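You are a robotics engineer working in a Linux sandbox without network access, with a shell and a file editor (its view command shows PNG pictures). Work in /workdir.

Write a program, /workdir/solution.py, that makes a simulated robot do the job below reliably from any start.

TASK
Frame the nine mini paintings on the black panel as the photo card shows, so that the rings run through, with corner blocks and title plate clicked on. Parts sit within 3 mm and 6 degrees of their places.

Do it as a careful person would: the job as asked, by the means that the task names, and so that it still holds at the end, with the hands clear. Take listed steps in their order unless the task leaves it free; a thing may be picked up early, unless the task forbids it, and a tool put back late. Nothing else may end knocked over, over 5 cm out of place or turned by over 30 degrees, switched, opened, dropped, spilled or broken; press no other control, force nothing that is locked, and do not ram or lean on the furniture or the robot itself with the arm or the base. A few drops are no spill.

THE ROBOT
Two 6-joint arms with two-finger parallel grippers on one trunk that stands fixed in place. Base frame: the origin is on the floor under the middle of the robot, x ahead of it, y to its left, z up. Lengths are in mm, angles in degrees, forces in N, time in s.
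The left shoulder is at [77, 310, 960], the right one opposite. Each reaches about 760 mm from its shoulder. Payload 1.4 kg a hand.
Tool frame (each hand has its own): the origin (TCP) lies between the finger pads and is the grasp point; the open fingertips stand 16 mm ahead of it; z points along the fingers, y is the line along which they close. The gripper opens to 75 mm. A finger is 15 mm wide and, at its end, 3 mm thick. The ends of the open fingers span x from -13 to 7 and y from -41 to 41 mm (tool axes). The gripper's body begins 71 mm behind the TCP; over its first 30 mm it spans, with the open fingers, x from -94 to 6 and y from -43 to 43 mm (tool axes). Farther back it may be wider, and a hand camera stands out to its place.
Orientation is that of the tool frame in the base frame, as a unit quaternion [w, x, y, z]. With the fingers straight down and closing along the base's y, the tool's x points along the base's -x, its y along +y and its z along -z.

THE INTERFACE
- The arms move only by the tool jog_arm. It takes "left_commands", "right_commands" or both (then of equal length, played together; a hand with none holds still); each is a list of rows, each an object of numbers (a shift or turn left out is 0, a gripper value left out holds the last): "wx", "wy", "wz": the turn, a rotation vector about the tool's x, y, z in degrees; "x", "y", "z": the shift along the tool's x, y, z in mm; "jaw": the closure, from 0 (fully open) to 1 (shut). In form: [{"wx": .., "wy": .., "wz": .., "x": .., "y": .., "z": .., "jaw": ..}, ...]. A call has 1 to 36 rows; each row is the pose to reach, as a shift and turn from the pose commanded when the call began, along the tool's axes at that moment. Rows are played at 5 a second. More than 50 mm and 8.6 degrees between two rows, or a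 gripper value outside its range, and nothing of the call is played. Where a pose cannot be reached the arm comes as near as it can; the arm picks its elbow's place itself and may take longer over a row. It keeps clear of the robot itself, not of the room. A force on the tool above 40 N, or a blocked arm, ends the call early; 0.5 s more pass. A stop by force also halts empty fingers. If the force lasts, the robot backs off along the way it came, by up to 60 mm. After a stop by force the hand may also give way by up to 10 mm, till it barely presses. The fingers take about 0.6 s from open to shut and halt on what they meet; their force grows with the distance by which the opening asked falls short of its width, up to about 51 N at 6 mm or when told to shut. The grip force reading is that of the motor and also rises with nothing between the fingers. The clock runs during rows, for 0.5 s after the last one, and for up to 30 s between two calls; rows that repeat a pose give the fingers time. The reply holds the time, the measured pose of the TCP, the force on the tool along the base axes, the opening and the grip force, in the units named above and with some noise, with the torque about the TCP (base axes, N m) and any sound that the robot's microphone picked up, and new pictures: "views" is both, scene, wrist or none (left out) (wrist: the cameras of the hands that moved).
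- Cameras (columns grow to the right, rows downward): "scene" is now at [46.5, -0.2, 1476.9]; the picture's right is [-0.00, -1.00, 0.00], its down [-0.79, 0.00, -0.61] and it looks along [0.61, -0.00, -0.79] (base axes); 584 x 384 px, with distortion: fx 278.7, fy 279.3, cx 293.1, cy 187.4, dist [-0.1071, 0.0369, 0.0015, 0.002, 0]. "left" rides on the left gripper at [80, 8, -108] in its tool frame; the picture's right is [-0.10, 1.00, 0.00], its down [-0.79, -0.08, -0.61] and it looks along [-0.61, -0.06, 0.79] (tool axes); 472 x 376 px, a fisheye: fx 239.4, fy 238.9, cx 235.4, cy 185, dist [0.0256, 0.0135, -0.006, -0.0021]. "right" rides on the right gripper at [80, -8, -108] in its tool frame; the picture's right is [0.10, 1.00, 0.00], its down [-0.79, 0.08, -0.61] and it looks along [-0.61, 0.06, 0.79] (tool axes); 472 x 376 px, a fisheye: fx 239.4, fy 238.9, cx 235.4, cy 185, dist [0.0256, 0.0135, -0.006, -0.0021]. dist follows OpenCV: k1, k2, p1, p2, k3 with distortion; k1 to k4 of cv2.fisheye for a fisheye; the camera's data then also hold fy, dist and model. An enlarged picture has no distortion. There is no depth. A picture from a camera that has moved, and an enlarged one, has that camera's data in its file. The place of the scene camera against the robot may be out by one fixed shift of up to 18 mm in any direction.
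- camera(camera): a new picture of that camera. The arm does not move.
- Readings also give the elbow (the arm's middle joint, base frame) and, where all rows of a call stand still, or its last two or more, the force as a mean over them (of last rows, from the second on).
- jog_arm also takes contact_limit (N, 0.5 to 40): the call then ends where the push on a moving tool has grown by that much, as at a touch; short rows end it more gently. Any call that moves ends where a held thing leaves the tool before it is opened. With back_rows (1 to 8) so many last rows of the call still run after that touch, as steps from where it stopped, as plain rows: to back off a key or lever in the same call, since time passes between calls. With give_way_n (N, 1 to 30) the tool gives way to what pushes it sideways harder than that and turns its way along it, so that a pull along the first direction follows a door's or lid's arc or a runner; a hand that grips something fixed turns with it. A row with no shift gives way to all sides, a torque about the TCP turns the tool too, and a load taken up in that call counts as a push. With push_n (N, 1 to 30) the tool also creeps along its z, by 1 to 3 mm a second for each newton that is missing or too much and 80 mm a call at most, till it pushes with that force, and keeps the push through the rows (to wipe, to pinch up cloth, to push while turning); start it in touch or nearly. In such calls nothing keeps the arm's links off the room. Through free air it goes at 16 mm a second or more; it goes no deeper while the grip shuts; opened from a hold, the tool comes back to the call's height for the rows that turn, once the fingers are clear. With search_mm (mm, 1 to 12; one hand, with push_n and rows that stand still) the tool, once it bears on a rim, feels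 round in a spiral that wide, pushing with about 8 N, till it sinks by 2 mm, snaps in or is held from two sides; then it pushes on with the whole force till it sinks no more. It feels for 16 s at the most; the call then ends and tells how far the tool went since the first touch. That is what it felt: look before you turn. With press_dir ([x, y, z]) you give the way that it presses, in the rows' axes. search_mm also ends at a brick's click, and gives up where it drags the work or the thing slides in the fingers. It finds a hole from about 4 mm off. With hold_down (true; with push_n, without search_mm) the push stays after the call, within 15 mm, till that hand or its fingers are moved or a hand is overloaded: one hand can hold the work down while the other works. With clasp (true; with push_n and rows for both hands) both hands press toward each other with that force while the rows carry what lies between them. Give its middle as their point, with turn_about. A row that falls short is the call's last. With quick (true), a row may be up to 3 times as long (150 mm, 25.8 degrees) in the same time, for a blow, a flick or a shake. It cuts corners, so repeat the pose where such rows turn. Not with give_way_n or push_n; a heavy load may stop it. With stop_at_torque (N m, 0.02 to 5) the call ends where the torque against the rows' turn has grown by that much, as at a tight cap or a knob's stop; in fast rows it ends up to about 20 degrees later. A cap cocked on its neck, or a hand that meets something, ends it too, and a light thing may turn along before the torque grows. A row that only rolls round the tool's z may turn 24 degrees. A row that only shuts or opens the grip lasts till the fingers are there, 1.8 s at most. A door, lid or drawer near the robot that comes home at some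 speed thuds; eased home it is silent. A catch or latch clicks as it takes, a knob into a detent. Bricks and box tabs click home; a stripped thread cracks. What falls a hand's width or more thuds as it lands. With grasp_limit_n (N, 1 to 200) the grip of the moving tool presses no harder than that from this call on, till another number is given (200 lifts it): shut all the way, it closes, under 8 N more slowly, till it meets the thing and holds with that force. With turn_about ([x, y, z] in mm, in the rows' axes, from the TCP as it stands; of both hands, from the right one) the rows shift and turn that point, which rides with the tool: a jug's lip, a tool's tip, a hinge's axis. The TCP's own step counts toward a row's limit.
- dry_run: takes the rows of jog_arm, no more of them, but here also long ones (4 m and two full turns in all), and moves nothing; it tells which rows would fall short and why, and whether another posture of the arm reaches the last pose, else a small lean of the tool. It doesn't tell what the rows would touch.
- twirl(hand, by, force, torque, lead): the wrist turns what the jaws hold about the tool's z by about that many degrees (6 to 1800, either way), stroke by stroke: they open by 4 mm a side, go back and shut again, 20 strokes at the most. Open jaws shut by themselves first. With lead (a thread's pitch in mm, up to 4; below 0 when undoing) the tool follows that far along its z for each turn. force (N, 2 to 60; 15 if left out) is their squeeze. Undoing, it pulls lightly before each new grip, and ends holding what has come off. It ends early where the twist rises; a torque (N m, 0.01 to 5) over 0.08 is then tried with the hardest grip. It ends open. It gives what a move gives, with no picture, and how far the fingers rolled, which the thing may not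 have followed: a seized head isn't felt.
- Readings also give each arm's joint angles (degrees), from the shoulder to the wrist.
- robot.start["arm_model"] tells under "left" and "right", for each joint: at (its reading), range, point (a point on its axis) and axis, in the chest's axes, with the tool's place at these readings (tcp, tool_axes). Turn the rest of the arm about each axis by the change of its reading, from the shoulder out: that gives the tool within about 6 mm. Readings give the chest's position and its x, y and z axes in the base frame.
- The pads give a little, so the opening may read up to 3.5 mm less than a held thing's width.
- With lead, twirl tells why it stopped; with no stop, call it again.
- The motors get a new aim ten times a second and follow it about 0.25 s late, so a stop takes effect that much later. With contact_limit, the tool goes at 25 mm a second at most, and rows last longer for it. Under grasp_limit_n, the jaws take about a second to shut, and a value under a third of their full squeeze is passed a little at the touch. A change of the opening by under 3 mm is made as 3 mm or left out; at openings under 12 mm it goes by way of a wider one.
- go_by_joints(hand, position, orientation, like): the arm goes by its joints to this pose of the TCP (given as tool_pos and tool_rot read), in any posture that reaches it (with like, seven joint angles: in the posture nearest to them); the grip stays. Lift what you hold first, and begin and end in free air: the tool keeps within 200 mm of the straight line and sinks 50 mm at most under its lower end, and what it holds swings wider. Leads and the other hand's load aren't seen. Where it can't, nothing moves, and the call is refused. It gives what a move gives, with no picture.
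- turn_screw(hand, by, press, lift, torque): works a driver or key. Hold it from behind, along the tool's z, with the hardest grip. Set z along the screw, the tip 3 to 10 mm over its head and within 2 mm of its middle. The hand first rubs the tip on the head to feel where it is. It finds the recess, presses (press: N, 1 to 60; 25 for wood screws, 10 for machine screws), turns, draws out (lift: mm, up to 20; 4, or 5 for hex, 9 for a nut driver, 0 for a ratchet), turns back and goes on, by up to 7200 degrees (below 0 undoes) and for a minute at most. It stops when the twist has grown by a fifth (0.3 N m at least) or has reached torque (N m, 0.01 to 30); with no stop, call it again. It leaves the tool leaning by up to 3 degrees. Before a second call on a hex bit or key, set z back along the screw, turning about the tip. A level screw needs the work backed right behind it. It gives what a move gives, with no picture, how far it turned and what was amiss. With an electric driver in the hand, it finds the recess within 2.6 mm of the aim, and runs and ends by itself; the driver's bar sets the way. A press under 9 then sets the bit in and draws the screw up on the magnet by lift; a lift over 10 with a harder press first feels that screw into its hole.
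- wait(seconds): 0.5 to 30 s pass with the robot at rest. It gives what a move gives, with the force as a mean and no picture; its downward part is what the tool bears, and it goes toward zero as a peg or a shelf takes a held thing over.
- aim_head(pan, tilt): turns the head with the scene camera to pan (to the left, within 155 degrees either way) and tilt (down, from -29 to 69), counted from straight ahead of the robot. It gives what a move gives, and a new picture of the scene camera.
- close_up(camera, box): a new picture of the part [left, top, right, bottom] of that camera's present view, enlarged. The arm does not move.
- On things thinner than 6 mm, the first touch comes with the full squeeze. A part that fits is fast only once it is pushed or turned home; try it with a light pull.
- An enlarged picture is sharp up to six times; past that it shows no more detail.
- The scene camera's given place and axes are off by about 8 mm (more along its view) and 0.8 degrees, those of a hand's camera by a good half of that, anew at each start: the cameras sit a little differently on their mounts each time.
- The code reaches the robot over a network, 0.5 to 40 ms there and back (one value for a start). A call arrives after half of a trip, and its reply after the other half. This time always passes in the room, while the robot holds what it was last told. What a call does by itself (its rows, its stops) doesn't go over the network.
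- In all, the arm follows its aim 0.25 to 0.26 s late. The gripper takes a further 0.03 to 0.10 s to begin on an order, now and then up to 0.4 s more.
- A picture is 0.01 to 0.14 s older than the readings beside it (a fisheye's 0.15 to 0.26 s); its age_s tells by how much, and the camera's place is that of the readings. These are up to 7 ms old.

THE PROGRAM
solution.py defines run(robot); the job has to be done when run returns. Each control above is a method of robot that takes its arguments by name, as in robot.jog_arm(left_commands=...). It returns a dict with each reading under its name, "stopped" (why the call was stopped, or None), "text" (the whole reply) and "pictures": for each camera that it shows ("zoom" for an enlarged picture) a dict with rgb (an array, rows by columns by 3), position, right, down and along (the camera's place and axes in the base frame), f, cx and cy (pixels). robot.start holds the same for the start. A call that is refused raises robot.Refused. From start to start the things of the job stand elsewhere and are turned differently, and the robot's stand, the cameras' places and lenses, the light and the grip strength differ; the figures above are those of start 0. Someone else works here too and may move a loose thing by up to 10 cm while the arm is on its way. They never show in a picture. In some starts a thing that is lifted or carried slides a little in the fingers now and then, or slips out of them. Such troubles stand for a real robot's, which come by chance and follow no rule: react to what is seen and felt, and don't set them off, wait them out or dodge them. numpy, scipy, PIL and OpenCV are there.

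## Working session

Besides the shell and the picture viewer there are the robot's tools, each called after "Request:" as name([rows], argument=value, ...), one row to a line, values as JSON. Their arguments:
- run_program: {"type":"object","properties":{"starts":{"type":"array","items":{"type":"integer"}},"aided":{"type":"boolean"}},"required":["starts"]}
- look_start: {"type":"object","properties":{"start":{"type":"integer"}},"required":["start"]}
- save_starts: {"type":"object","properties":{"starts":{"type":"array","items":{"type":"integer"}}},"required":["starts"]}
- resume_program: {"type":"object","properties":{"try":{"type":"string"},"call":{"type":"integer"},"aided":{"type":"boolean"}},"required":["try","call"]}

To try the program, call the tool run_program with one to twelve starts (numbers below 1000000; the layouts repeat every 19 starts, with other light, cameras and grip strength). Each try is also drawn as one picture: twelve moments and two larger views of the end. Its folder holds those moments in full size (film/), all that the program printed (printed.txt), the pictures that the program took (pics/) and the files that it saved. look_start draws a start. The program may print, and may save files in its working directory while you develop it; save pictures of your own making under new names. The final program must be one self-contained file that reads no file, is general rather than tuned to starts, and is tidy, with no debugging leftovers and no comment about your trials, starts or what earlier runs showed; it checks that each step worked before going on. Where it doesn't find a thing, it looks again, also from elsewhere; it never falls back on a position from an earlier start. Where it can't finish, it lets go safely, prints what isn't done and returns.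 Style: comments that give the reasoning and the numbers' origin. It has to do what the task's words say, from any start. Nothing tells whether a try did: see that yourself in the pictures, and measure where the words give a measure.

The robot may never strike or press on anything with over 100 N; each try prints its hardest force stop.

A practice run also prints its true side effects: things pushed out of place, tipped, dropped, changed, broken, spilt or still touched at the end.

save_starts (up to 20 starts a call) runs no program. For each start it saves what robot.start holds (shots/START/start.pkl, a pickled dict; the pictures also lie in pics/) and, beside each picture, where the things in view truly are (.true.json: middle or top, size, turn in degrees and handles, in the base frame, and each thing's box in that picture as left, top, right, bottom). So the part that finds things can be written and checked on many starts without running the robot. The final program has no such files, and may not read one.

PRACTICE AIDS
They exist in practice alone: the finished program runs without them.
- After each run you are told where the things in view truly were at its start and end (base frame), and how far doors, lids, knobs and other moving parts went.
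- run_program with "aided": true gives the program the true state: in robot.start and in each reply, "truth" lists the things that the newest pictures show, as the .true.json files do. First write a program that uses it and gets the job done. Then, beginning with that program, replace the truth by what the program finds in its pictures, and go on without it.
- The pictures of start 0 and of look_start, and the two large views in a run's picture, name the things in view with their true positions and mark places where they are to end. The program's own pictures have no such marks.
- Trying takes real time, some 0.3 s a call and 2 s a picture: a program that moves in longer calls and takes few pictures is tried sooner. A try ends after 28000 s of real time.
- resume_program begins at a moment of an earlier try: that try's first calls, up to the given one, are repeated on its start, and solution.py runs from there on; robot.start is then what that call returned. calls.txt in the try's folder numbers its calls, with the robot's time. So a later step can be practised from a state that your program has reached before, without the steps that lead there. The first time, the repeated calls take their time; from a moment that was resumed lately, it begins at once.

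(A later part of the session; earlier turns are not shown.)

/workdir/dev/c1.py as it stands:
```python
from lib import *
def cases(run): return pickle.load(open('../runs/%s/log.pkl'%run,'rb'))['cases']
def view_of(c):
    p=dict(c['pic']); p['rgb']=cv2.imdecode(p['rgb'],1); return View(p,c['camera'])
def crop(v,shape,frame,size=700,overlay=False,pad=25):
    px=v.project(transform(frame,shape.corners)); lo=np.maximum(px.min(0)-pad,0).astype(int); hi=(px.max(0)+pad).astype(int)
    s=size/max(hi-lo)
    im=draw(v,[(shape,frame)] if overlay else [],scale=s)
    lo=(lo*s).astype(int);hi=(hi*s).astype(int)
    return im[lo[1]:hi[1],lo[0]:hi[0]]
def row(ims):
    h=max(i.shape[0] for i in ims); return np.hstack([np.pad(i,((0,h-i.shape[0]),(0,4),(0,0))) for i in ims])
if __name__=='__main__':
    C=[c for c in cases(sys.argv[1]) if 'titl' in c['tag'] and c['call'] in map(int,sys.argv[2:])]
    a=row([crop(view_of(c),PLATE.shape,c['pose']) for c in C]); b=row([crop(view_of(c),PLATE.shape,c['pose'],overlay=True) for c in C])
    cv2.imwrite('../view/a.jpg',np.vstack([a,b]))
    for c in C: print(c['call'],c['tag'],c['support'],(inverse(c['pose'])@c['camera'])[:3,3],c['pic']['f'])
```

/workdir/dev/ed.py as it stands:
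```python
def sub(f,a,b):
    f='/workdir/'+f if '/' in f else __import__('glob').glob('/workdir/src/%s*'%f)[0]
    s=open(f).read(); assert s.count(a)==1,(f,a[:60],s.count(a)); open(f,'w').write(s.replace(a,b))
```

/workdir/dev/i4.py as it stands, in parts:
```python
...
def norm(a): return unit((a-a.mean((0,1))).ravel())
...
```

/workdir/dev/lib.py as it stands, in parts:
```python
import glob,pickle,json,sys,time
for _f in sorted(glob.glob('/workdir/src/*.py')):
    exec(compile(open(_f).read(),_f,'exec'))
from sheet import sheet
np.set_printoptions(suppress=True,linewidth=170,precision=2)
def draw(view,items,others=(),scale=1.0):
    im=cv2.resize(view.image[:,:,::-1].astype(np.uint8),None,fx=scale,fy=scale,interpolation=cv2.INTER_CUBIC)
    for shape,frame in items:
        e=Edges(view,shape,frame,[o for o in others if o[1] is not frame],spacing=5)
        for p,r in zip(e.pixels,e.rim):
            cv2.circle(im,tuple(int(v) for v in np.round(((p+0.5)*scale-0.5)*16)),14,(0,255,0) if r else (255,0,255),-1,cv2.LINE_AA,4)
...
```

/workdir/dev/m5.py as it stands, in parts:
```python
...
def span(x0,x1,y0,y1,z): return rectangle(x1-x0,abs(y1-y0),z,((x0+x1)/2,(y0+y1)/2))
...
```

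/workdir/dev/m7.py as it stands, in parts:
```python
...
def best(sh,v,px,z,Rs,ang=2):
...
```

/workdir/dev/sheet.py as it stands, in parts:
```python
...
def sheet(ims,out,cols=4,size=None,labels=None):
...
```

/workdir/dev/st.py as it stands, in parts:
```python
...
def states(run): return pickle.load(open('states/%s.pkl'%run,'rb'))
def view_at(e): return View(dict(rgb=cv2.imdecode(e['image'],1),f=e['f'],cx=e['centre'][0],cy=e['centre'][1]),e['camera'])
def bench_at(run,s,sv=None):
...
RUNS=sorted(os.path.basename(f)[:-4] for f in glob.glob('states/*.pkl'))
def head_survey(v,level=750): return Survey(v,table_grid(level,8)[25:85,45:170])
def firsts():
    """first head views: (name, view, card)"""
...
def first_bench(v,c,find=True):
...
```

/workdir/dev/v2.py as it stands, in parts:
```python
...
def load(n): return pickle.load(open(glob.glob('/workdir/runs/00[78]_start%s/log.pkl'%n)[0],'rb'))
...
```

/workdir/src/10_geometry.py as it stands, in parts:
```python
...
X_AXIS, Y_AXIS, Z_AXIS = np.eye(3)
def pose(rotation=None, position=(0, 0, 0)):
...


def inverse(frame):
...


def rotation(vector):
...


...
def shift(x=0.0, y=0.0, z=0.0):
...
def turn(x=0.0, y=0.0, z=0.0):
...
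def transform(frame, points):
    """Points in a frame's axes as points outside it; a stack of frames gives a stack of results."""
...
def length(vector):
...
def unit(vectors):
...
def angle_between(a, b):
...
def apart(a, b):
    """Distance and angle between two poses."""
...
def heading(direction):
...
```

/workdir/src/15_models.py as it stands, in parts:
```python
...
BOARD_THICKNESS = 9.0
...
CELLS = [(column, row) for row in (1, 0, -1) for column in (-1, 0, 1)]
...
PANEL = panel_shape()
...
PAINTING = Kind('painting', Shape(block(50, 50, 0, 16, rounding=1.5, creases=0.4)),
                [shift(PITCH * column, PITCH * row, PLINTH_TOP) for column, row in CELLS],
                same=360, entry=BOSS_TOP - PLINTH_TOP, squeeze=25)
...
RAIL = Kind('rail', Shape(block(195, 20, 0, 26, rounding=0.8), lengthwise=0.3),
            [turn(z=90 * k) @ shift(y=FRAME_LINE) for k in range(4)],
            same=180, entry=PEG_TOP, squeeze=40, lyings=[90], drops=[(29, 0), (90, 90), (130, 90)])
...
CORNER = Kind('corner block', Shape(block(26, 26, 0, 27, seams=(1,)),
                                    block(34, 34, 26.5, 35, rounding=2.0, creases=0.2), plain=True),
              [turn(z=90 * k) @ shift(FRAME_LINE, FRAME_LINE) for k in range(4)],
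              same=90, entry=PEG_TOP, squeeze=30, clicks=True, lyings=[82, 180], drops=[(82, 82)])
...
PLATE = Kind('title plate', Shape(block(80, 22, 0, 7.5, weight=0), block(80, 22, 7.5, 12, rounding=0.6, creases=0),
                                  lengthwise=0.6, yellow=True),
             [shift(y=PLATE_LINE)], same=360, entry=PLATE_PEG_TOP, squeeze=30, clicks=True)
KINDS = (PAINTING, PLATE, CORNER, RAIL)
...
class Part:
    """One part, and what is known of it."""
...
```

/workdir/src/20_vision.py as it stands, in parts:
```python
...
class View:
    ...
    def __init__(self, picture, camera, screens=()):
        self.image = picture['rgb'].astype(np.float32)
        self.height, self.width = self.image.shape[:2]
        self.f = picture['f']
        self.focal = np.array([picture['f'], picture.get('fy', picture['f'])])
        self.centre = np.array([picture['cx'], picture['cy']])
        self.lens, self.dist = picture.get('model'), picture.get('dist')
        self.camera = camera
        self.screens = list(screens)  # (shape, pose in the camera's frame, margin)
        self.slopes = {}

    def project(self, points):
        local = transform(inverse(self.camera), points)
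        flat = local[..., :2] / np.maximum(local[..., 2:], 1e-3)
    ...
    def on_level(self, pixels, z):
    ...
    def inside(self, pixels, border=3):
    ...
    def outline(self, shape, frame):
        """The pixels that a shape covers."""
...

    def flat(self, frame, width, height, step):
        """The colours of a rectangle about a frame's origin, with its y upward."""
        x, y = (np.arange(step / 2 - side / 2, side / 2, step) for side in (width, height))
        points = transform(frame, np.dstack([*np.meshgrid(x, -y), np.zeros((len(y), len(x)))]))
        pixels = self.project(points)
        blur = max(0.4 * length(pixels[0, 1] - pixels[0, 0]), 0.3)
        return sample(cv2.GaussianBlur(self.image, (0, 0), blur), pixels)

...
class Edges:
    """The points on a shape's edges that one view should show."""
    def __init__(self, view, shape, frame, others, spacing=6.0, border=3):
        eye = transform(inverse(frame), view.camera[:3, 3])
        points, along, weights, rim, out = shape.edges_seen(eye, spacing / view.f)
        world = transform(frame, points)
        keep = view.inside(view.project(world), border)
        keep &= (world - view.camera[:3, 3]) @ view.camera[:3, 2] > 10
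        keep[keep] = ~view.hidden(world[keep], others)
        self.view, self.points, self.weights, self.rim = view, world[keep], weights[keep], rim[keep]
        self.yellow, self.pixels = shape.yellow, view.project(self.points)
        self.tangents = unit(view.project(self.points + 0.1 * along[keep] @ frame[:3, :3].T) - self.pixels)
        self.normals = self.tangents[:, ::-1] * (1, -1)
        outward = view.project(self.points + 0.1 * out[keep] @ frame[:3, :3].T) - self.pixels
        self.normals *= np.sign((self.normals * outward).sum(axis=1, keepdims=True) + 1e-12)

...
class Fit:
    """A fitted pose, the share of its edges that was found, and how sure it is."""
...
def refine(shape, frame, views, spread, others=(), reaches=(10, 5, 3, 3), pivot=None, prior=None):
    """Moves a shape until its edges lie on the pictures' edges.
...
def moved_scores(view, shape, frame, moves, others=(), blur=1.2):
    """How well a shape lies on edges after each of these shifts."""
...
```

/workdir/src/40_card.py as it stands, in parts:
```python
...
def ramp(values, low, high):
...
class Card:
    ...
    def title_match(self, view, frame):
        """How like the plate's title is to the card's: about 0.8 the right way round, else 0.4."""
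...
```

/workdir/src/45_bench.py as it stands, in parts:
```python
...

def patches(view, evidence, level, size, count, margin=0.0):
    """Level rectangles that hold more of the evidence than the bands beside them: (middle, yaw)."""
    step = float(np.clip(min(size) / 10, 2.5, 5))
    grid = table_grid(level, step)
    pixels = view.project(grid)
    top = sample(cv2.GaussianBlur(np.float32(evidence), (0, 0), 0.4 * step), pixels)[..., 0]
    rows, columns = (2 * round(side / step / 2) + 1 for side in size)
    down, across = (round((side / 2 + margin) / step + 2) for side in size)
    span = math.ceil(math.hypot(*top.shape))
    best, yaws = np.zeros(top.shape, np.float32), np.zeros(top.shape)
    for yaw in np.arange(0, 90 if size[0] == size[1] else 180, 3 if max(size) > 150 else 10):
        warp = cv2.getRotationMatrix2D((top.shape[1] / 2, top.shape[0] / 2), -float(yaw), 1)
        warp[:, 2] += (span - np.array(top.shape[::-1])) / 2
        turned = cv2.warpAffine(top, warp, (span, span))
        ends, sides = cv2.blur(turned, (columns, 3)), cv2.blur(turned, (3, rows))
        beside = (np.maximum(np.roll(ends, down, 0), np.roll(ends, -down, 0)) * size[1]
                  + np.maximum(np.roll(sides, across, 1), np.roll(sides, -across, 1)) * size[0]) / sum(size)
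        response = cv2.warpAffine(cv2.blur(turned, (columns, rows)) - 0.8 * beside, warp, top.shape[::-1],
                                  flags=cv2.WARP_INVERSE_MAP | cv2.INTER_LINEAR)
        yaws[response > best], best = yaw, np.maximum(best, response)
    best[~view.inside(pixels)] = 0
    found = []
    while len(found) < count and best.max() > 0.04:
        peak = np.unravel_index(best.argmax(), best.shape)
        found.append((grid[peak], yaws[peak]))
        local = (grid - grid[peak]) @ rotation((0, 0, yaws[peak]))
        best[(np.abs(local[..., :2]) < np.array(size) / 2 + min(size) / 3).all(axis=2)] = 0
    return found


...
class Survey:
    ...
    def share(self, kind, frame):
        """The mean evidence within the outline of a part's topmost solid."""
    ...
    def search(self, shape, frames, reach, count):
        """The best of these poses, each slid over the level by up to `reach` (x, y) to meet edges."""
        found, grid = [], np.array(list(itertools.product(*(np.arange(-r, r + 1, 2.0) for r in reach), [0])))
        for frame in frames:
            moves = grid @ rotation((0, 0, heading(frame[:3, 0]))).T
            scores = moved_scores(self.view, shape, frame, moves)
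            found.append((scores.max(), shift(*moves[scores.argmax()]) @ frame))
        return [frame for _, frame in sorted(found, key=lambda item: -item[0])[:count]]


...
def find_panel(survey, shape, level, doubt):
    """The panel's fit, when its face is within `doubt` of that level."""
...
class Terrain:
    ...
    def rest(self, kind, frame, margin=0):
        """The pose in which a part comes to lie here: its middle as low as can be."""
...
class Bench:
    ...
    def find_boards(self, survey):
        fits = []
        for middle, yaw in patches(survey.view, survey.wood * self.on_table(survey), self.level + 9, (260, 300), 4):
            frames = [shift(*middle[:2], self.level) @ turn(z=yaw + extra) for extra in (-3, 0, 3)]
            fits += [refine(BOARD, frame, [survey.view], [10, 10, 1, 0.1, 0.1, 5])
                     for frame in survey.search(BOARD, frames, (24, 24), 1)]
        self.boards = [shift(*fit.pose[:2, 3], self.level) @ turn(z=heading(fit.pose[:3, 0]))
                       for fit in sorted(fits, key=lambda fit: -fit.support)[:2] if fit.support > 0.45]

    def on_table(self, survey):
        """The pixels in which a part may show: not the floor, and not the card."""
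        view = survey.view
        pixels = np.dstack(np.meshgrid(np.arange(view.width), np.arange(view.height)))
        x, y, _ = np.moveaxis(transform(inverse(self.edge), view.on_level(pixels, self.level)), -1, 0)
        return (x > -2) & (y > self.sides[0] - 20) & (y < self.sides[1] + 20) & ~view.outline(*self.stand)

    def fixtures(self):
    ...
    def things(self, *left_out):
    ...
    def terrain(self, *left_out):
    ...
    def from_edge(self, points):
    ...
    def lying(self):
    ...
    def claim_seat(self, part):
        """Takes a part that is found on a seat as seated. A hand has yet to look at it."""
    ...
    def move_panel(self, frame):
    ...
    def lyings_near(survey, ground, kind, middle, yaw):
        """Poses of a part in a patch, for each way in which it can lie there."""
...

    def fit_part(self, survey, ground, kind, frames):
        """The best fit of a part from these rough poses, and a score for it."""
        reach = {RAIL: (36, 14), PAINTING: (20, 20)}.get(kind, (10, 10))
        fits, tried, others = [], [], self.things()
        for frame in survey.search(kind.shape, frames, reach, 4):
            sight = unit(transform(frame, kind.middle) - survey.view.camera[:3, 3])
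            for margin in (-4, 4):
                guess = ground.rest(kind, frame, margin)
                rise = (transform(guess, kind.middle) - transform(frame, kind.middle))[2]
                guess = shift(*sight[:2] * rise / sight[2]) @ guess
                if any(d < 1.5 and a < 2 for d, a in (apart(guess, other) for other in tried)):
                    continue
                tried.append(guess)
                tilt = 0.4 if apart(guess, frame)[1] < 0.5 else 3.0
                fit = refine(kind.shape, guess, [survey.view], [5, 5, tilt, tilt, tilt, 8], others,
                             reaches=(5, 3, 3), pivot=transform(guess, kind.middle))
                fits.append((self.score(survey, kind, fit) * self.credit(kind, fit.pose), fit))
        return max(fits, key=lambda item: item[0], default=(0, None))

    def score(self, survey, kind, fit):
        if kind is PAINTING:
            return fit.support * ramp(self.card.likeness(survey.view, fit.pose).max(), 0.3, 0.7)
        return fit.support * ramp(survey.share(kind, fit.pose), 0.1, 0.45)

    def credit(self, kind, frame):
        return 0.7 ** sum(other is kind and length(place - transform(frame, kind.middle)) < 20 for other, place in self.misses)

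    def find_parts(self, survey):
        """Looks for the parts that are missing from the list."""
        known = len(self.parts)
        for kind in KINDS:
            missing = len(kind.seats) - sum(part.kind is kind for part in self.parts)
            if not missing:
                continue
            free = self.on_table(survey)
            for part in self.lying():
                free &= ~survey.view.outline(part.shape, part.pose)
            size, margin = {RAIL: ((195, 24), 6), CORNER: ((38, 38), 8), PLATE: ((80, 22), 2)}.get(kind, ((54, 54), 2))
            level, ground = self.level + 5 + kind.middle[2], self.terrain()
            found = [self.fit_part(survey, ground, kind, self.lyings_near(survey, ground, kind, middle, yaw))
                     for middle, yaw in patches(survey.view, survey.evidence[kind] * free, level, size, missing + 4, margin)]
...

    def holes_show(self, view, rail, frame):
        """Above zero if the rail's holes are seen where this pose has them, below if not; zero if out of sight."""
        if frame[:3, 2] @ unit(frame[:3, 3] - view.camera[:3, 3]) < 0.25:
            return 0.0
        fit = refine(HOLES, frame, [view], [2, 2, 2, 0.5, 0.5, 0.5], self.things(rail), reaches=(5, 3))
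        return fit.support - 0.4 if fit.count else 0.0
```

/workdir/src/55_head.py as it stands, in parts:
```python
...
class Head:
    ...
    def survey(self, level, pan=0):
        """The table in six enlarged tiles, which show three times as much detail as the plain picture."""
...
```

View /workdir/view/a.jpg

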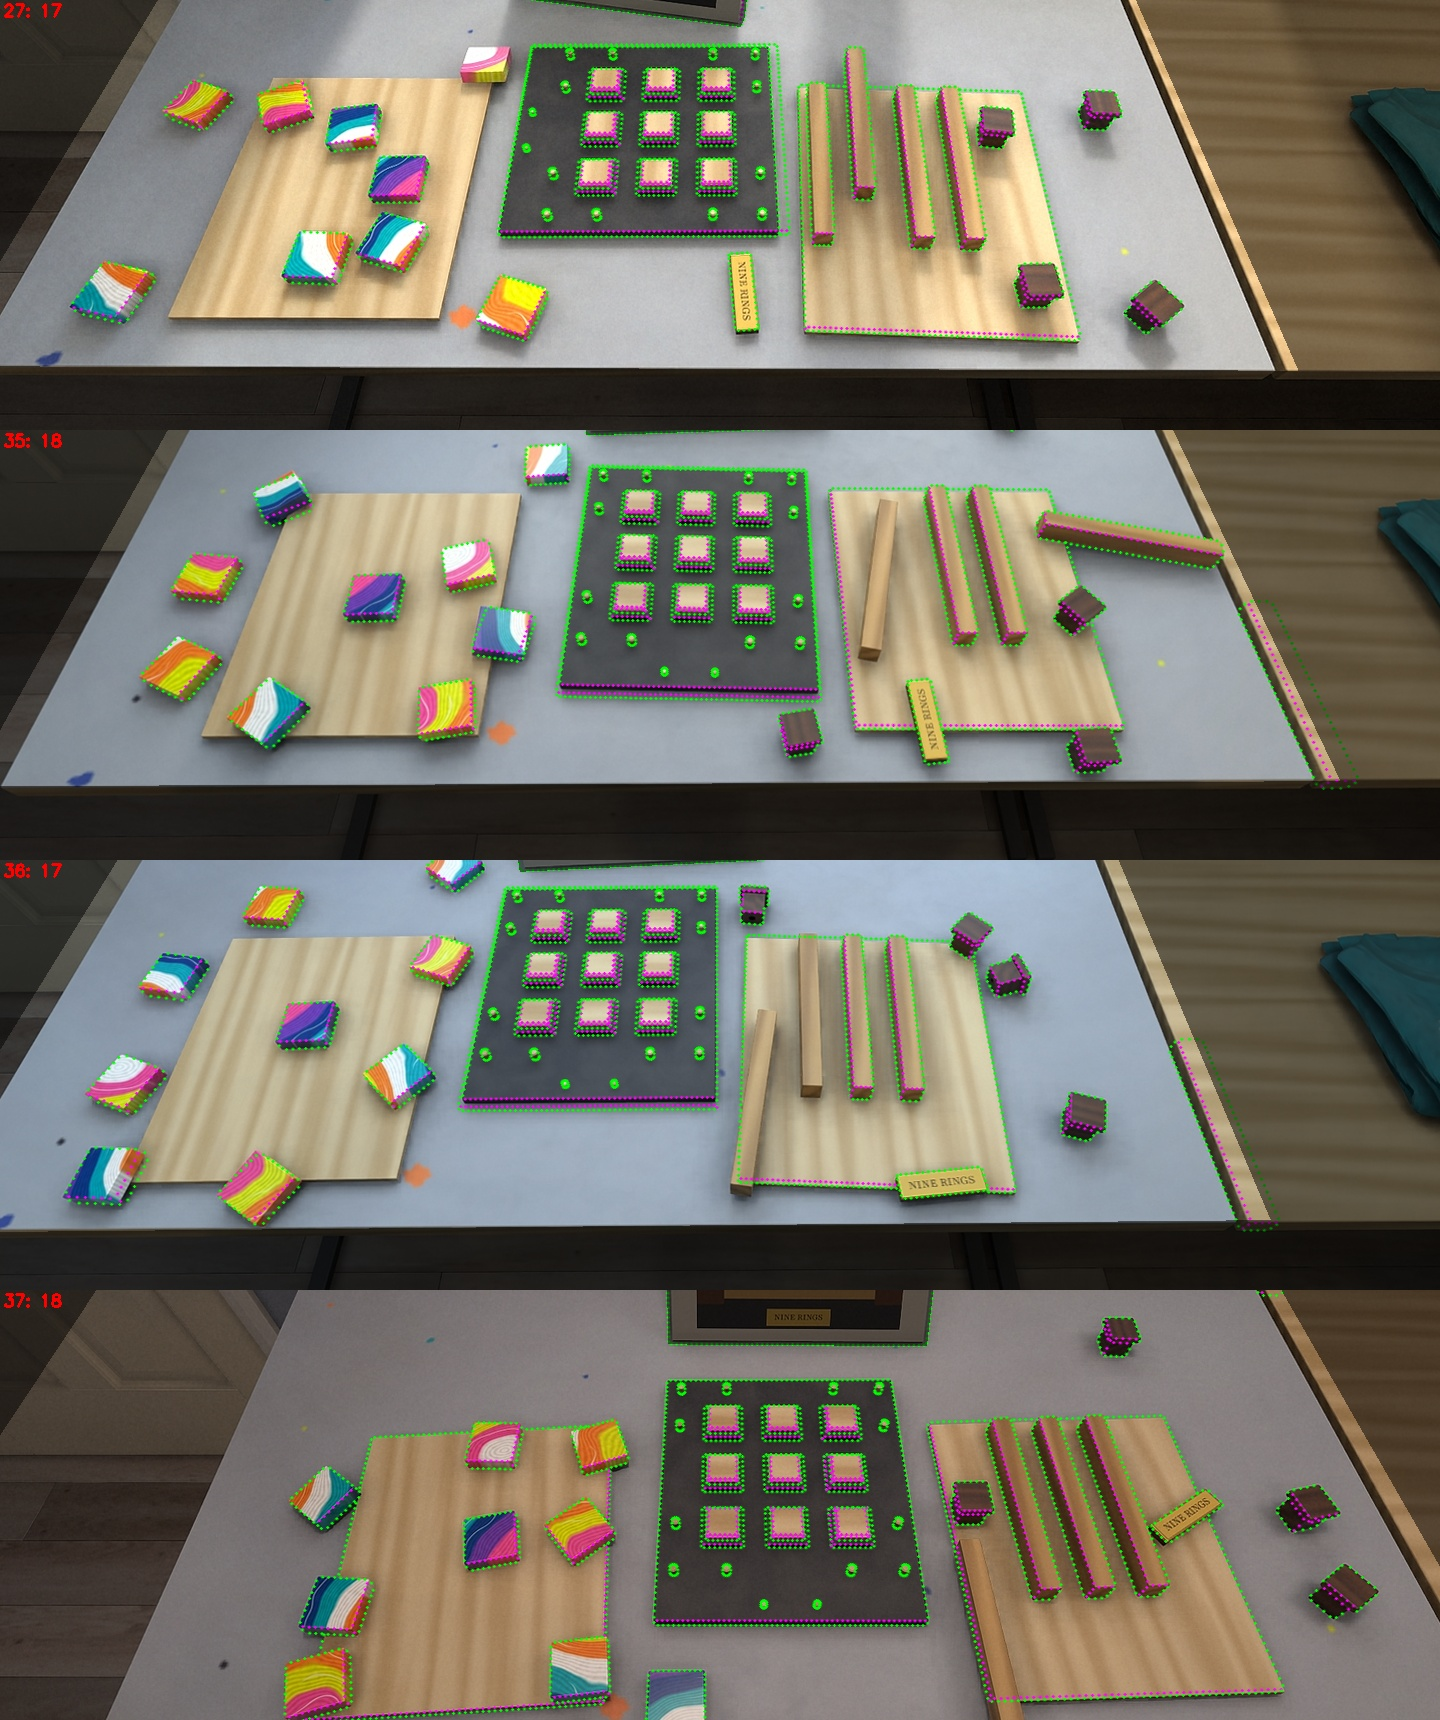

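```bash
cd /workdir/dev; python3 - <<'E'
from ed import sub
sub('45','''def patches(view, evidence, level, size, count, margin=0.0):
    """Level rectangles that hold more of the evidence than the bands beside them: (middle, yaw)."""''',
'''def patches(view, evidence, level, size, margin=0.0):
    """Level rectangles that hold more of the evidence than the bands beside them: (middle, yaw), best first."""''')
sub('45','''    found = []
    while len(found) < count and best.max() > 0.04:
        peak = np.unravel_index(best.argmax(), best.shape)
        found.append((grid[peak], yaws[peak]))
        local = (grid - grid[peak]) @ rotation((0, 0, yaws[peak]))
        best[(np.abs(local[..., :2]) < np.array(size) / 2 + min(size) / 3).all(axis=2)] = 0
    return found
''','''    while best.max() > 0.04:
        peak = np.unravel_index(best.argmax(), best.shape)
        yield grid[peak], yaws[peak]
        local = (grid - grid[peak]) @ rotation((0, 0, yaws[peak]))
        best[(np.abs(local[..., :2]) < np.array(size) / 2 + min(size) / 3).all(axis=2)] = 0
''')
sub('45','''        for middle, yaw in patches(survey.view, survey.wood * self.on_table(survey), self.level + 9, (260, 300), 4):
''','''        wood = survey.wood * self.on_table(survey) * ~survey.view.outline(PANEL, self.panel)
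        for middle, yaw in self.best_patches(4, survey.view, wood, self.level + BOARD_THICKNESS, (260, 300)):
''')
sub('45','''        return (x > -2) & (y > self.sides[0] - 20) & (y < self.sides[1] + 20) & ~view.outline(*self.stand)
''','''        return (self.from_edge(view.on_level(pixels, self.level)) > -2) & ~view.outline(*self.stand)

    def best_patches(self, count, *arguments):
        """The first patches that are not beside the table."""
        return itertools.islice((patch for patch in patches(*arguments) if self.between_sides(patch[0])), count)

    def between_sides(self, points):
        along = (points - self.edge[:3, 3]) @ self.edge[:3, 1]
        return (along > self.sides[0] + 10) & (along < self.sides[1] - 10)
''')
sub('45','''        x, y, _ = np.moveaxis(transform(inverse(self.edge), view.on_level(pixels, self.level)), -1, 0)
''','')
a=open('/workdir/src/45_bench.py').read()
i=a.index('    def fit_part(self'); j=a.index('    def holes_show(')
a=a[:i]+'''    def fit_part(self, survey, ground, kind, frames):
        """The best fit of a part from these rough poses, and its score."""
        reach = {RAIL: (36, 14), PAINTING: (20, 20)}.get(kind, (10, 10))
        fits, tried, others = [], [], self.things()
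        for frame in survey.search(kind.shape, frames, reach, 4):
            sight = unit(transform(frame, kind.middle) - survey.view.camera[:3, 3])
            for margin in (-4, 4):
                guess = ground.rest(kind, frame, margin)
                rise = (transform(guess, kind.middle) - transform(frame, kind.middle))[2]
                guess = shift(*sight[:2] * rise / sight[2]) @ guess
                if any(d < 1.5 and a < 2 for d, a in (apart(guess, other) for other in tried)):
                    continue
                tried.append(guess)
                tilt = 0.4 if apart(guess, frame)[1] < 0.5 else 3.0
                fit = refine(kind.shape, guess, [survey.view], [5, 5, tilt, tilt, tilt, 8], others,
                             reaches=(5, 3, 3), pivot=transform(guess, kind.middle))
                fits.append((self.score(survey, kind, fit), fit.pose))
        return max(fits, key=lambda item: item[0], default=(0, None))

    def score(self, survey, kind, fit):
        """How sure it is that a part is there: mostly over 0.7 for a part and under 0.45 for anything else.

        Its edges tell the most, as strong light pales its colour and glare can hide its picture.
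        Each time that a hand has looked there in vain takes some of the score away.
        """
        view, middle = survey.view, transform(fit.pose, kind.middle)
        whole = view.inside(view.project(transform(fit.pose, kind.skin))).mean()
        score = fit.support * ramp(survey.share(kind, fit.pose), 0, 0.25) * ramp(whole, 0.5, 0.9)
        if kind is PAINTING:
            score *= 0.75 + 0.25 * ramp(self.card.likeness(view, fit.pose).max(), 0.4, 0.8)
        return score * 0.7 ** sum(other is kind and length(place - middle) < 20 for other, place in self.misses)

    def missing(self, kinds=KINDS):
        return sum(len(kind.seats) for kind in kinds) - sum(part.kind in kinds for part in self.parts)

    def find_parts(self, survey, least=0.5, doubted=()):
        """Looks for the parts that are missing from the list. `doubted` holds scores and parts just struck off it."""
        known, free = len(self.parts), self.on_table(survey)
        # Each kind is looked for twice, as a part stands out better once its neighbours are known.
        for kind in (kind for kind in 2 * KINDS if self.missing([kind])):
            for part in self.lying():
                free &= ~survey.view.outline(part.shape, part.pose)
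            size, margin = {RAIL: ((195, 24), 6), CORNER: ((38, 38), 8), PLATE: ((80, 22), 2)}.get(kind, ((54, 54), 2))
            level, ground = self.level + 5 + kind.middle[2], self.terrain()
            places = self.best_patches(self.missing([kind]) + 6, survey.view, survey.evidence[kind] * free, level, size, margin)
            found = [self.fit_part(survey, ground, kind, self.lyings_near(survey, ground, kind, *place)) for place in places]
            found += [(score, part.pose) for score, part in doubted if part.kind is kind]
            for score, frame in sorted(found, key=lambda item: -item[0]):
                if score > least and self.missing([kind]) and self.is_vacant(transform(frame, kind.middle)):
                    self.parts.append(Part(kind, frame))
                    self.span = [min(self.span[0], frame[1, 3]), max(self.span[1], frame[1, 3])]
        self.name_paintings(survey)
        for part in sorted(self.parts[known:], key=lambda part: part.kind is CORNER):  # a block needs its rails
            if part.kind is not PAINTING:
                self.identify(survey.view, part)
            self.claim_seat(part)

    def is_vacant(self, point):
        return all(part.shape.distance(transform(inverse(part.pose), point[None]))[0] > 6 for part in self.lying())

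    def review(self, survey):
        """Follows the panel, keeps the parts that are still where they were, and looks for the others."""
        assembly, doubted = self.assembly(), []
        fits = [refine(assembly, frame, [survey.view], [10, 10, 0.5, 0.1, 0.1, 3])
                for frame in survey.search(assembly, [self.panel @ turn(z=yaw) for yaw in (-4, -2, 0, 2, 4)], (16, 16), 2)]
        fit = max(fits, key=lambda fit: fit.support, default=Fit(None))
        if fit.support < 0.55:
            fit = find_panel(survey, assembly, self.panel[2, 3], 0)
        if fit.support > 0.45:
            self.move_panel(shift(*fit.pose[:2, 3], self.panel[2, 3]) @ turn(z=heading(fit.pose[:3, 0])))
        for part in self.lying():
            fit = refine(part.shape, part.pose, [survey.view], [4, 4, 0.5, 0.5, 0.5, 5], self.things(part), (5, 3, 3))
            score = self.score(survey, part.kind, fit)
            if part.seat is not None:
                part.home &= part.looks > 2 or (score > 0.35 and self.seems_home(survey, part, fit))
                continue
            part.pose = fit.pose
            if score < 0.7:  # a part that has shifted along its length still fits somewhat
                self.parts.remove(part)
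                doubted.append((score + 0.05, part))
        self.find_parts(survey, doubted=doubted)

    def seems_home(self, survey, part, fit):
        """Whether a seated part looks right from the head, to which a raised part seems shifted."""
        if part.kind is PAINTING:
            likeness = self.card.likeness(survey.view, part.pose)
            if likeness[part.cell, 0] < likeness.max() - 0.03:
                return False
        distance, angle = apart(fit.pose, part.pose)
        return distance < 2.5 and angle < 4

    def name_paintings(self, survey):
        """Gives each new painting its cell of the card, and turns its frame the way the card has it."""
        new = [part for part in self.parts if part.kind is PAINTING and part.cell is None]
        cells = sorted(set(range(len(CELLS))) - {part.cell for part in self.parts})
        if new:
            likeness = np.array([self.card.likeness(survey.view, part.pose)[cells] for part in new])
            for index, choice in zip(*linear_sum_assignment(likeness.max(axis=2), maximize=True)):
                new[index].cell = cells[choice]
                new[index].pose = new[index].pose @ turn(z=90 * likeness[index, choice].argmax())

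    def identify(self, view, part):
        """Turns a part's pose to suit its picture, title or holes. Tells whether it was right before."""
        before = part.pose
        if part.kind is PAINTING:
            likeness = self.card.likeness(view, before)
            if likeness.max() > max(0.7, likeness[part.cell, 0] + 0.06):
                cell, quarters = map(int, np.unravel_index(likeness.argmax(), likeness.shape))
                for other in self.parts:
                    if other.cell == cell and other is not part:  # the two were taken for each other
                        other.cell, other.seat, other.home = part.cell, None, False
                part.cell, part.pose = cell, before @ turn(z=90 * quarters)
        elif part.kind is PLATE:
            if self.card.title_match(view, before @ turn(z=180)) > self.card.title_match(view, before) + 0.1:
                part.pose = before @ turn(z=180)
        elif part.kind is RAIL:
            flipped = before @ shift(z=RAIL.size[2]) @ turn(y=180)
            if self.holes_show(view, part, flipped) > self.holes_show(view, part, before):
                part.pose = flipped
        return part.pose is before

'''+a[j:]
open('/workdir/src/45_bench.py','w').write(a)
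E
cat > d3.py <<'E'
"""real vs junk scores"""
from st import *
def junk(b,sv,tag):
    out=[]; free=b.on_table(sv)
    for part in b.lying(): free&=~sv.view.outline(part.shape,part.pose)
    g=b.terrain()
    for kind in KINDS:
        size, margin = {RAIL: ((195, 24), 6), CORNER: ((38, 38), 8), PLATE: ((80, 22), 2)}.get(kind, ((54, 54), 2))
        for m,yaw in b.best_patches(7,sv.view,sv.evidence[kind]*free,b.level+5+kind.middle[2],size,margin):
            s,f=b.fit_part(sv,g,kind,b.lyings_near(sv,g,kind,m,yaw))
            if f is not None and b.is_vacant(transform(f,kind.middle)): out.append((tag,kind.name,0,s,transform(f,kind.middle)))
    return out
def real(b,sv,tag):
    return [(tag,p.kind.name,1 if p.seat is None else 2,b.score(sv,p.kind,refine(p.shape,p.pose,[sv.view],[4,4,.5,.5,.5,5],b.things(p),(5,3,3))),p.middle()) for p in b.parts]
def vs_truth(b,n):
    T=json.load(open('/workdir/shots/%d/pics/000_scene.true.json'%(n%19)))['things']
    W=shift(*T[0]['centre'][:2],751.6)@turn(z=T[0]['yaw'])@shift(0,16,0)@inverse(b.panel); worst=[]
    for t in T[1:]:
        k={'mini painting':PAINTING,'frame rail':RAIL,'corner block':CORNER}[t['name']]
        p=min((p for p in b.parts if p.kind is k),key=lambda p:length(transform(W,p.middle())-t['centre']))
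        dy=abs((heading((W@p.pose)[:3,0])-t['yaw']+180)%360-180) if k is PAINTING else 0
        worst.append((length(transform(W,p.middle())-t['centre']),abs(angle_between(p.pose[:3,2],Z_AXIS)-t['tilt']),dy))
    return 'd%.0f t%.0f y%.0f'%tuple(np.max(worst,axis=0))
if __name__=='__main__':
  O=[]
  if sys.argv[1]=='a':
    for n,v,c in firsts():
        if c is None: continue
        t0=time.time(); sv,b=first_bench(v,c); print(n,len(b.boards),len(b.parts),vs_truth(b,n),'%.0fs'%(time.time()-t0),end='; ',flush=True)
        O+=real(b,sv,n)+junk(b,sv,n)
  else:
    for run in RUNS:
        S=states(run); last=-99
        for e in S:
            if e['call']-last<30 or (run[-2:]=='42' and e['call']>400) or len(e['after']['parts'])<18: continue
            last=e['call']; v=view_at(e); sv=head_survey(v,e['after']['level']); b=bench_at(run,e['after'],sv); tag='%s:%d'%(run[-2:],e['call']); b.misses=[]
            if run[-2:]=='42': b.parts=[p for p in b.parts if p.seat is not None]; b.find_parts(sv)
            O+=real(b,sv,tag)+junk(b,sv,tag)
  pickle.dump(O,open('junk_%s.pkl'%sys.argv[1],'wb'))
E
cat > d4.py <<'E'
from lib import *
O=pickle.load(open('junk_a.pkl','rb'))+pickle.load(open('junk_b.pkl','rb'))
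for k in KINDS:
    print(k.name)
    for lab,sg in((1,1),(2,1),(0,-1)):
        print('  ',lab,*['%s %.2f%s;'%(o[0],o[3],o[4].round() if lab!=2 else '') for o in sorted([o for o in O if o[1]==k.name and o[2]==lab],key=lambda o:sg*o[3])[:6]])
E
export OMP_NUM_THREADS=1; (timeout 570 python3 d3.py a & timeout 570 python3 d3.py b; wait) 2>&1 | tail; python3 d4.py
```

```text
19 2 18 d3 t1 y1 5s; 20 2 18 d4 t1 y1 6s; 21 2 18 d4 t6 y3 6s; 22 2 18 d1 t1 y0 6s; 23 2 18 d18 t11 y100 5s; 24 2 18 d2 t2 y1 6s; 25 2 18 d1 t1 y1 6s; 26 2 18 d2 t1 y1 5s; 27 2 18 d6 t1 y2 5s; 28 2 18 d3 t6 y3 6s; 29 2 18 d1 t1 y2 5s; 30 2 18 d1 t1 y1 5s; 31 2 18 d5 t1 y1 5s; 32 2 18 d2 t5 y2 5s; 33 2 18 d1 t2 y1 5s; 34 2 18 d1 t0 y1 5s; 35 2 18 d5 t3 y12 6s; 36 2 18 d1 t1 y1 6s; 37 2 18 d1 t0 y1 6s; 38 2 18 d3 t1 y1 6s; 40 2 18 d2 t1 y1 5s; 39 2 18 d5 t1 y1 5s; 47 2 18 d2 t6 y1 5s; 50 2 18 d4 t0 y1 5s; 52 2 18 d2 t2 y1 5s; 42 2 18 d2 t3 y3 5s; 44 2 18 d2 t1 y2 5s; 46 2 18 d6 t1 y2 6s; 48 2 18 d1 t1 y1 6s; 49 2 18 d1 t1 y1 5s; painting
   1 46:326 0.47[435. 472. 774.]; 23 0.50[521.  96. 766.]; 42:303 0.59[514. 109. 769.]; 42 0.59[515. 108. 769.]; 22 0.70[292. -67. 764.]; 25 0.75[316.  -5. 745.];
   2 39:626 0.59; 46:913 0.63; 39:758 0.64; 44:738 0.70; 44:885 0.71; 44:495 0.72;
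   0 44:738 0.72[ 469. -173.  788.]; 35 0.70[612. 477. 796.]; 49:831 0.58[480. -74. 803.]; 49:734 0.58[480. -74. 803.]; 44:368 0.40[262. 370. 771.]; 44:325 0.40[262. 371. 771.];
title plate
   1 25 0.64[ 389. -610.  743.]; 52 0.65[ 640. -478.  745.]; 30 0.70[ 700. -389.  751.]; 38 0.71[ 362. -249.  778.]; 49:691 0.72[ 704. -387.  754.]; 36 0.73[ 330. -200.  770.];
   2 50:465 0.70; 52:276 0.71; 52:669 0.71; 44:495 0.71; 44:738 0.71; 44:885 0.72;
   0
corner block
   1 42 0.51[ 340. -501.  777.]; 23 0.56[ 345. -495.  771.]; 25 0.85[ 334. -441.  764.]; 21 0.85[ 740. -335.  772.]; 35 0.86[ 329. -355.  776.]; 22 0.87[ 314. -547.  773.];
   2 46:326 0.66; 46:913 0.72; 42:303 0.72; 46:326 0.75; 42:303 0.76; 46:913 0.76;
   0 48:255 0.78[ 339. -176.  798.]; 46:326 0.74[336.  69. 801.]; 48:255 0.74[ 341. -112.  800.]; 33 0.69[579. -75. 800.]; 46:913 0.64[480. -32. 812.]; 46:326 0.58[458. 332. 796.];
rail
   1 48:563 0.66[ 687. -398.  773.]; 47 0.72[ 333. -521.  760.]; 36 0.76[418. -27. 777.]; 37 0.77[ 299. -236.  779.]; 28 0.78[ 341. -512.  768.]; 42:303 0.79[ 419. -208.  764.];
   2 49:691 0.55; 49:767 0.56; 49:734 0.56; 46:913 0.56; 49:831 0.57; 50:813 0.57;
   0 37 0.64[ 429. -349.  803.]; 34 0.64[ 483. -133.  764.]; 32 0.64[ 517. -275.  784.]; 34 0.63[ 483. -182.  764.]; 38 0.63[ 537. -254.  785.]; 36 0.63[ 516. -112.  774.];
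```

```bash
cd /workdir/dev; cat > d6.py <<'E'
from st import *
from c1 import crop
def cands(b,sv,kind,near):
    free=b.on_table(sv)
    for part in b.lying(): free&=~sv.view.outline(part.shape,part.pose)
    g=b.terrain(); size, margin = {RAIL: ((195, 24), 6), CORNER: ((38, 38), 8), PLATE: ((80, 22), 2)}.get(kind, ((54, 54), 2)); o=[]
    for m,yaw in b.best_patches(7,sv.view,sv.evidence[kind]*free,b.level+5+kind.middle[2],size,margin):
        s,f=b.fit_part(sv,g,kind,b.lyings_near(sv,g,kind,m,yaw))
        if f is not None: o.append((length(transform(f,kind.middle)-near),s,f))
    return min(o,key=lambda x:x[0])[1:]
ims=[];lab=[]
def show(v,kind,f,l):
    ims.extend([crop(v,kind.shape,f,300,o,30) for o in(False,True)]); lab.extend([l,''])
want={23:[(PAINTING,(521,96,766),1),(CORNER,(345,-495,771),1)],35:[(PAINTING,(612,477,780),1)],33:[(CORNER,(579,-75,800),0)],34:[(RAIL,(483,-133,764),0)],37:[(RAIL,(429,-349,803),0)]}
for n,v,c in firsts():
    if n not in want: continue
    sv,b=first_bench(v,c)
    for kind,near,re in want[n]:
        if re: p=min((p for p in b.parts if p.kind is kind),key=lambda p:length(p.middle()-near)); f=p.pose
        else: s,f=cands(b,sv,kind,near)
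        show(v,kind,f,str(n))
for run,call,kind,near,re in(('017_start46',326,PAINTING,(435,472,774),1),('017_start44',738,PAINTING,(469,-173,788),0),('017_start48',255,CORNER,(339,-176,798),0),('017_start46',326,CORNER,(336,69,801),0)):
    e=[e for e in states(run) if e['call']==call][0]; v=view_at(e); sv=head_survey(v,e['after']['level']); b=bench_at(run,e['after'],sv)
    if re: f=min((p for p in b.parts if p.kind is kind),key=lambda p:length(p.middle()-near)).pose
    else: s,f=cands(b,sv,kind,near)
    show(v,kind,f,run[-2:])
sheet(ims,'../view/a.jpg',6,None,lab)
E
python3 d6.py
```

```text
(no output)
```

View /workdir/view/a.jpg

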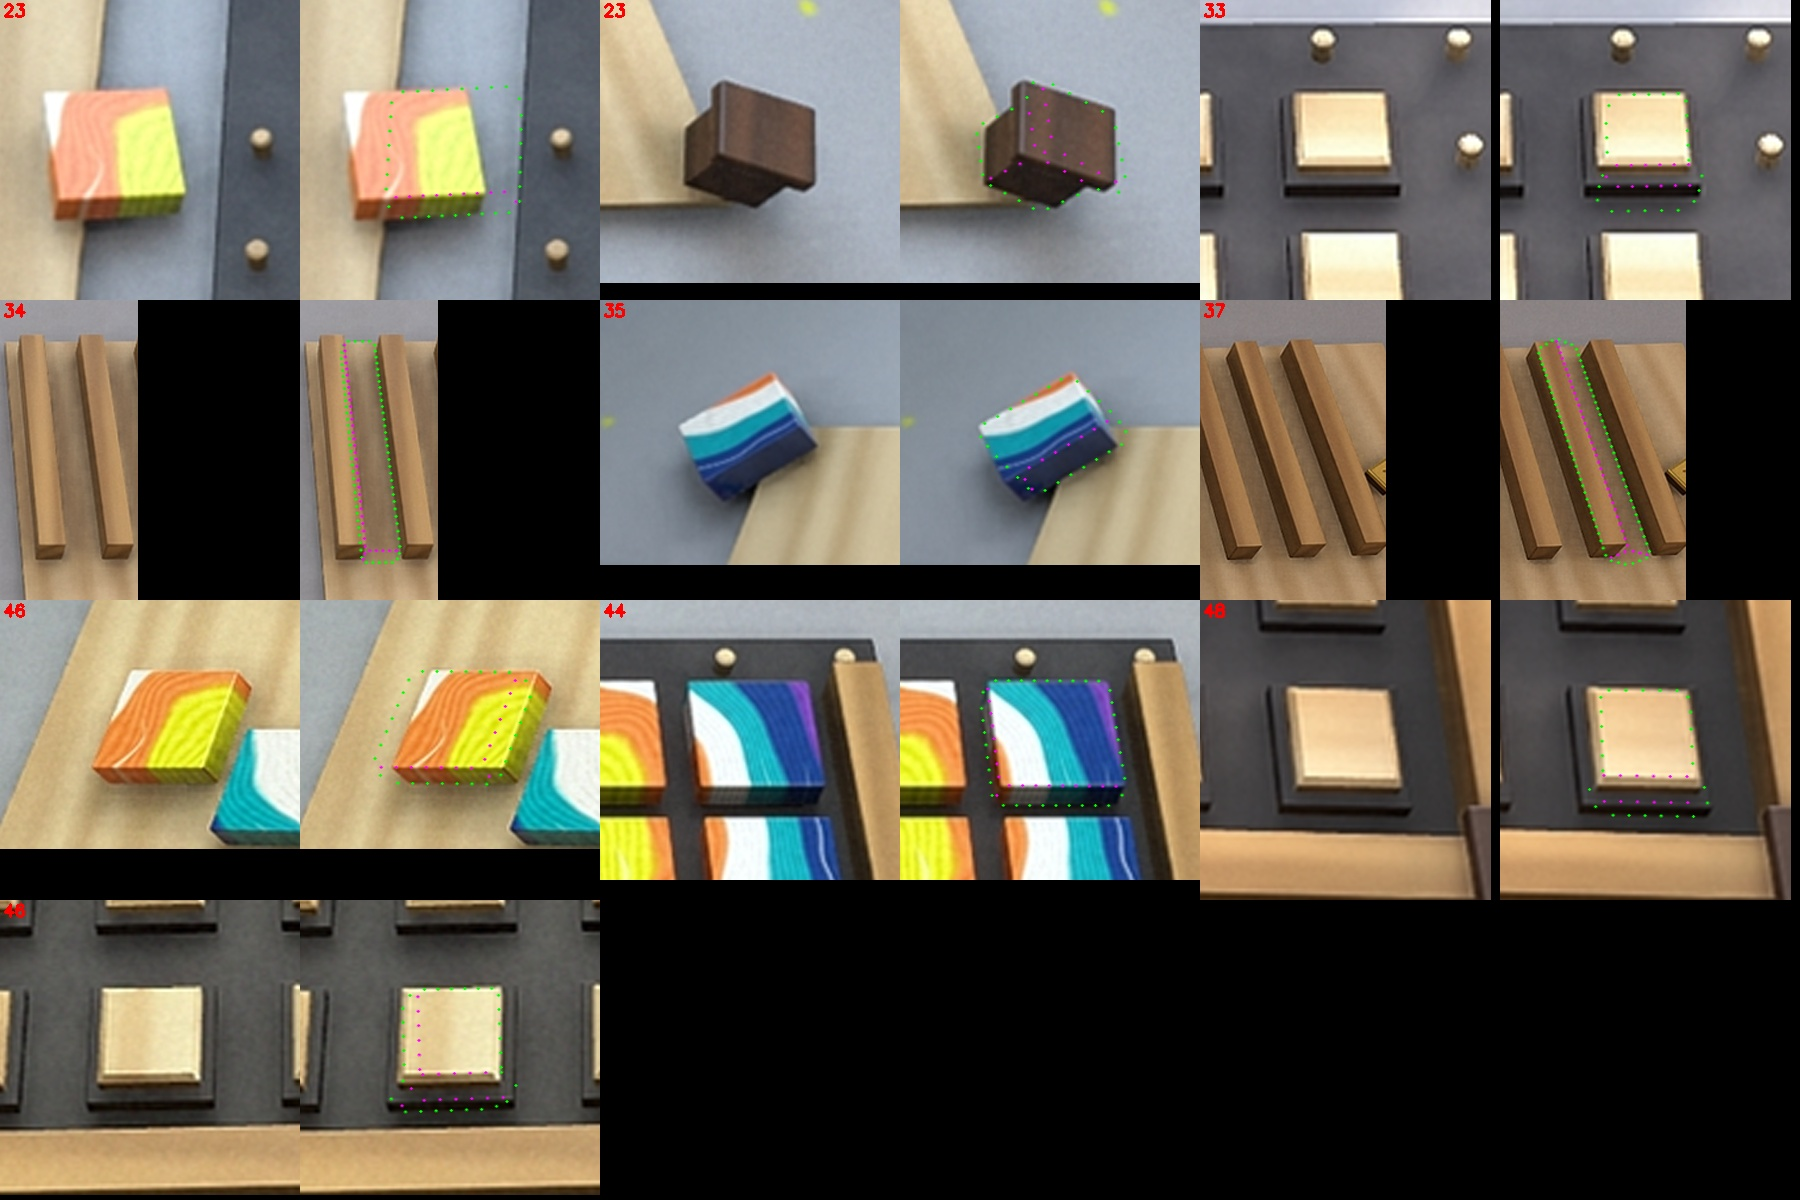

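```bash
cd /workdir/dev; python3 - <<'E'
from ed import sub
sub('20','''        self.slopes = {}

''','''        self.slopes = {}
        self.explained = np.zeros((self.height, self.width), np.float32)

''')
sub('20','''    def flat(self, frame''','''    def explain(self, things):
        """Marks the edges of known things. They count little toward anything else."""
        self.explained[:] = 0
        for shape, frame in things:
            edges = Edges(self, shape, frame, [thing for thing in things if thing[1] is not frame], spacing=3.0)
            for (x, y) in np.round(edges.pixels).astype(int):
                self.explained[y - 1:y + 2, x - 1:x + 2] = 1

    def flat(self, frame''')
sub('20','''        self.view, self.points, self.weights, self.rim = view, world[keep], weights[keep], rim[keep]
        self.yellow, self.pixels = shape.yellow, view.project(self.points)
''','''        self.view, self.points, self.rim = view, world[keep], rim[keep]
        self.yellow, self.pixels = shape.yellow, view.project(self.points)
        self.weights = weights[keep] * (1 - 0.85 * view.explained[tuple(np.round(self.pixels).astype(int).T[::-1])])
''')
sub('45','''        """The best of these poses, each slid over the level by up to `reach` (x, y) to meet edges."""
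        found, grid = [], np.array(list(itertools.product(*(np.arange(-r, r + 1, 2.0) for r in reach), [0])))
        for frame in frames:
            moves = grid @ rotation((0, 0, heading(frame[:3, 0]))).T
            scores = moved_scores(self.view, shape, frame, moves)
            found.append((scores.max(), shift(*moves[scores.argmax()]) @ frame))
        return [frame for _, frame in sorted(found, key=lambda item: -item[0])[:count]]
''','''        """The best unlike poses that these give when slid over the level by up to `reach` (x, y) to meet edges."""
        found, grid = [], np.array(list(itertools.product(*(np.arange(-r, r + 1, 2.0) for r in reach), [0])))
        for frame in frames:
            moves = grid @ rotation((0, 0, heading(frame[:3, 0]))).T
            scores = moved_scores(self.view, shape, frame, moves)
            for _ in range(3):
                found.append((scores.max(), shift(*moves[scores.argmax()]) @ frame))
                scores[np.linalg.norm(moves - moves[scores.argmax()], axis=1) < 5] = 0
        chosen = []
        for _, frame in sorted(found, key=lambda item: -item[0]):
            if len(chosen) < count and all(max(np.divide(apart(frame, other), (4, 8))) > 1 for other in chosen):
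                chosen.append(frame)
        return chosen
''')
sub('45','for frame in survey.search(kind.shape, frames, reach, 4):','for frame in survey.search(kind.shape, frames, reach, 6):')
sub('45','''            for part in self.lying():
                free &= ~survey.view.outline(part.shape, part.pose)
            size''','''            survey.view.explain(self.things())
            for part in self.lying():
                free &= ~survey.view.outline(part.shape, part.pose)
            size''')
sub('45','''        self.name_paintings(survey)
        for part in sorted''','''        survey.view.explain([])
        self.name_paintings(survey)
        for part in sorted''')
sub('dev/d3.py',"    g=b.terrain()\n","    g=b.terrain(); sv.view.explain(b.things())\n")
E
export OMP_NUM_THREADS=1; (timeout 570 python3 d3.py a & timeout 570 python3 d3.py b; wait) 2>&1 | tail; python3 d4.py
```

```text
19 2 18 d3 t1 y1 7s; 20 2 18 d4 t1 y1 8s; 21 2 18 d2 t0 y2 8s; 22 2 18 d3 t1 y0 9s; 23 2 18 d20 t11 y102 8s; 24 2 18 d2 t3 y1 9s; 25 2 18 d1 t1 y1 7s; 26 2 18 d2 t1 y1 7s; 27 2 18 d6 t1 y2 8s; 28 2 18 d2 t10 y1 8s; 29 2 18 d3 t0 y2 8s; 30 2 18 d4 t1 y1 8s; 31 2 18 d5 t1 y1 7s; 32 2 18 d2 t5 y2 8s; 33 2 18 d1 t2 y1 7s; 34 2 18 d1 t0 y1 6s; 35 2 18 d5 t2 y2 7s; 36 2 18 d2 t1 y1 9s; 37 2 18 d1 t0 y1 8s; 38 2 18 d3 t1 y1 8s; 40 2 18 d2 t1 y0 8s; 39 2 18 d5 t1 y1 8s; 47 2 18 d9 t72 y1 7s; 50 2 18 d4 t0 y1 8s; 52 2 18 d1 t1 y1 7s; 42 2 18 d3 t3 y3 8s; 44 2 18 d2 t1 y2 7s; 46 2 18 d6 t1 y2 8s; 48 2 18 d1 t1 y1 8s; 49 2 18 d2 t1 y1 7s; painting
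   1 46:326 0.47[435. 472. 774.]; 23 0.48[520.  94. 767.]; 42:303 0.59[514. 110. 769.]; 42 0.59[515. 108. 769.]; 22 0.70[292. -67. 764.]; 25 0.75[316.  -5. 745.];
   2 39:626 0.59; 46:913 0.63; 39:758 0.64; 44:738 0.70; 44:885 0.71; 44:495 0.72;
   0 44:738 0.80[ 468. -173.  788.]; 49:831 0.47[479. -74. 803.]; 49:734 0.41[478. -74. 802.]; 28 0.38[ 492. -606.  763.]; 44:368 0.38[262. 370. 771.]; 44:274 0.37[262. 371. 771.];
title plate
   1 25 0.64[ 389. -610.  743.]; 52 0.65[ 644. -478.  745.]; 49:691 0.72[ 704. -387.  754.]; 36 0.73[ 330. -199.  770.]; 30 0.75[ 695. -387.  751.]; 38 0.75[ 361. -250.  777.];
   2 50:465 0.70; 52:276 0.71; 52:669 0.71; 44:495 0.71; 44:738 0.71; 44:885 0.72;
   0
corner block
   1 42 0.50[ 342. -501.  777.]; 23 0.55[ 345. -495.  771.]; 25 0.85[ 334. -441.  764.]; 21 0.85[ 740. -335.  772.]; 35 0.86[ 329. -355.  776.]; 22 0.87[ 314. -547.  773.];
   2 46:326 0.66; 46:913 0.72; 42:303 0.72; 46:326 0.75; 42:303 0.76; 46:913 0.76;
   0 48:255 0.68[ 340. -111.  802.]; 46:326 0.63[337.  68. 800.]; 46 0.60[615.   6. 792.]; 46 0.56[ 525. -278.  810.]; 48:563 0.55[ 420. -144.  811.]; 46:326 0.55[458. 332. 796.];
rail
   1 48:563 0.66[ 687. -398.  773.]; 28 0.70[ 343. -513.  767.]; 47 0.71[ 335. -528.  752.]; 36 0.76[417. -27. 777.]; 37 0.78[ 299. -236.  779.]; 42:303 0.79[ 419. -208.  764.];
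   2 49:691 0.55; 49:767 0.56; 49:734 0.56; 46:913 0.56; 49:831 0.57; 50:813 0.57;
   0 29 0.60[ 475. -387.  782.]; 34 0.58[ 483. -133.  764.]; 21 0.56[ 474. -234.  776.]; 27 0.56[ 521. -229.  771.]; 36 0.55[ 504. -160.  800.]; 32 0.55[ 507. -228.  804.];
```

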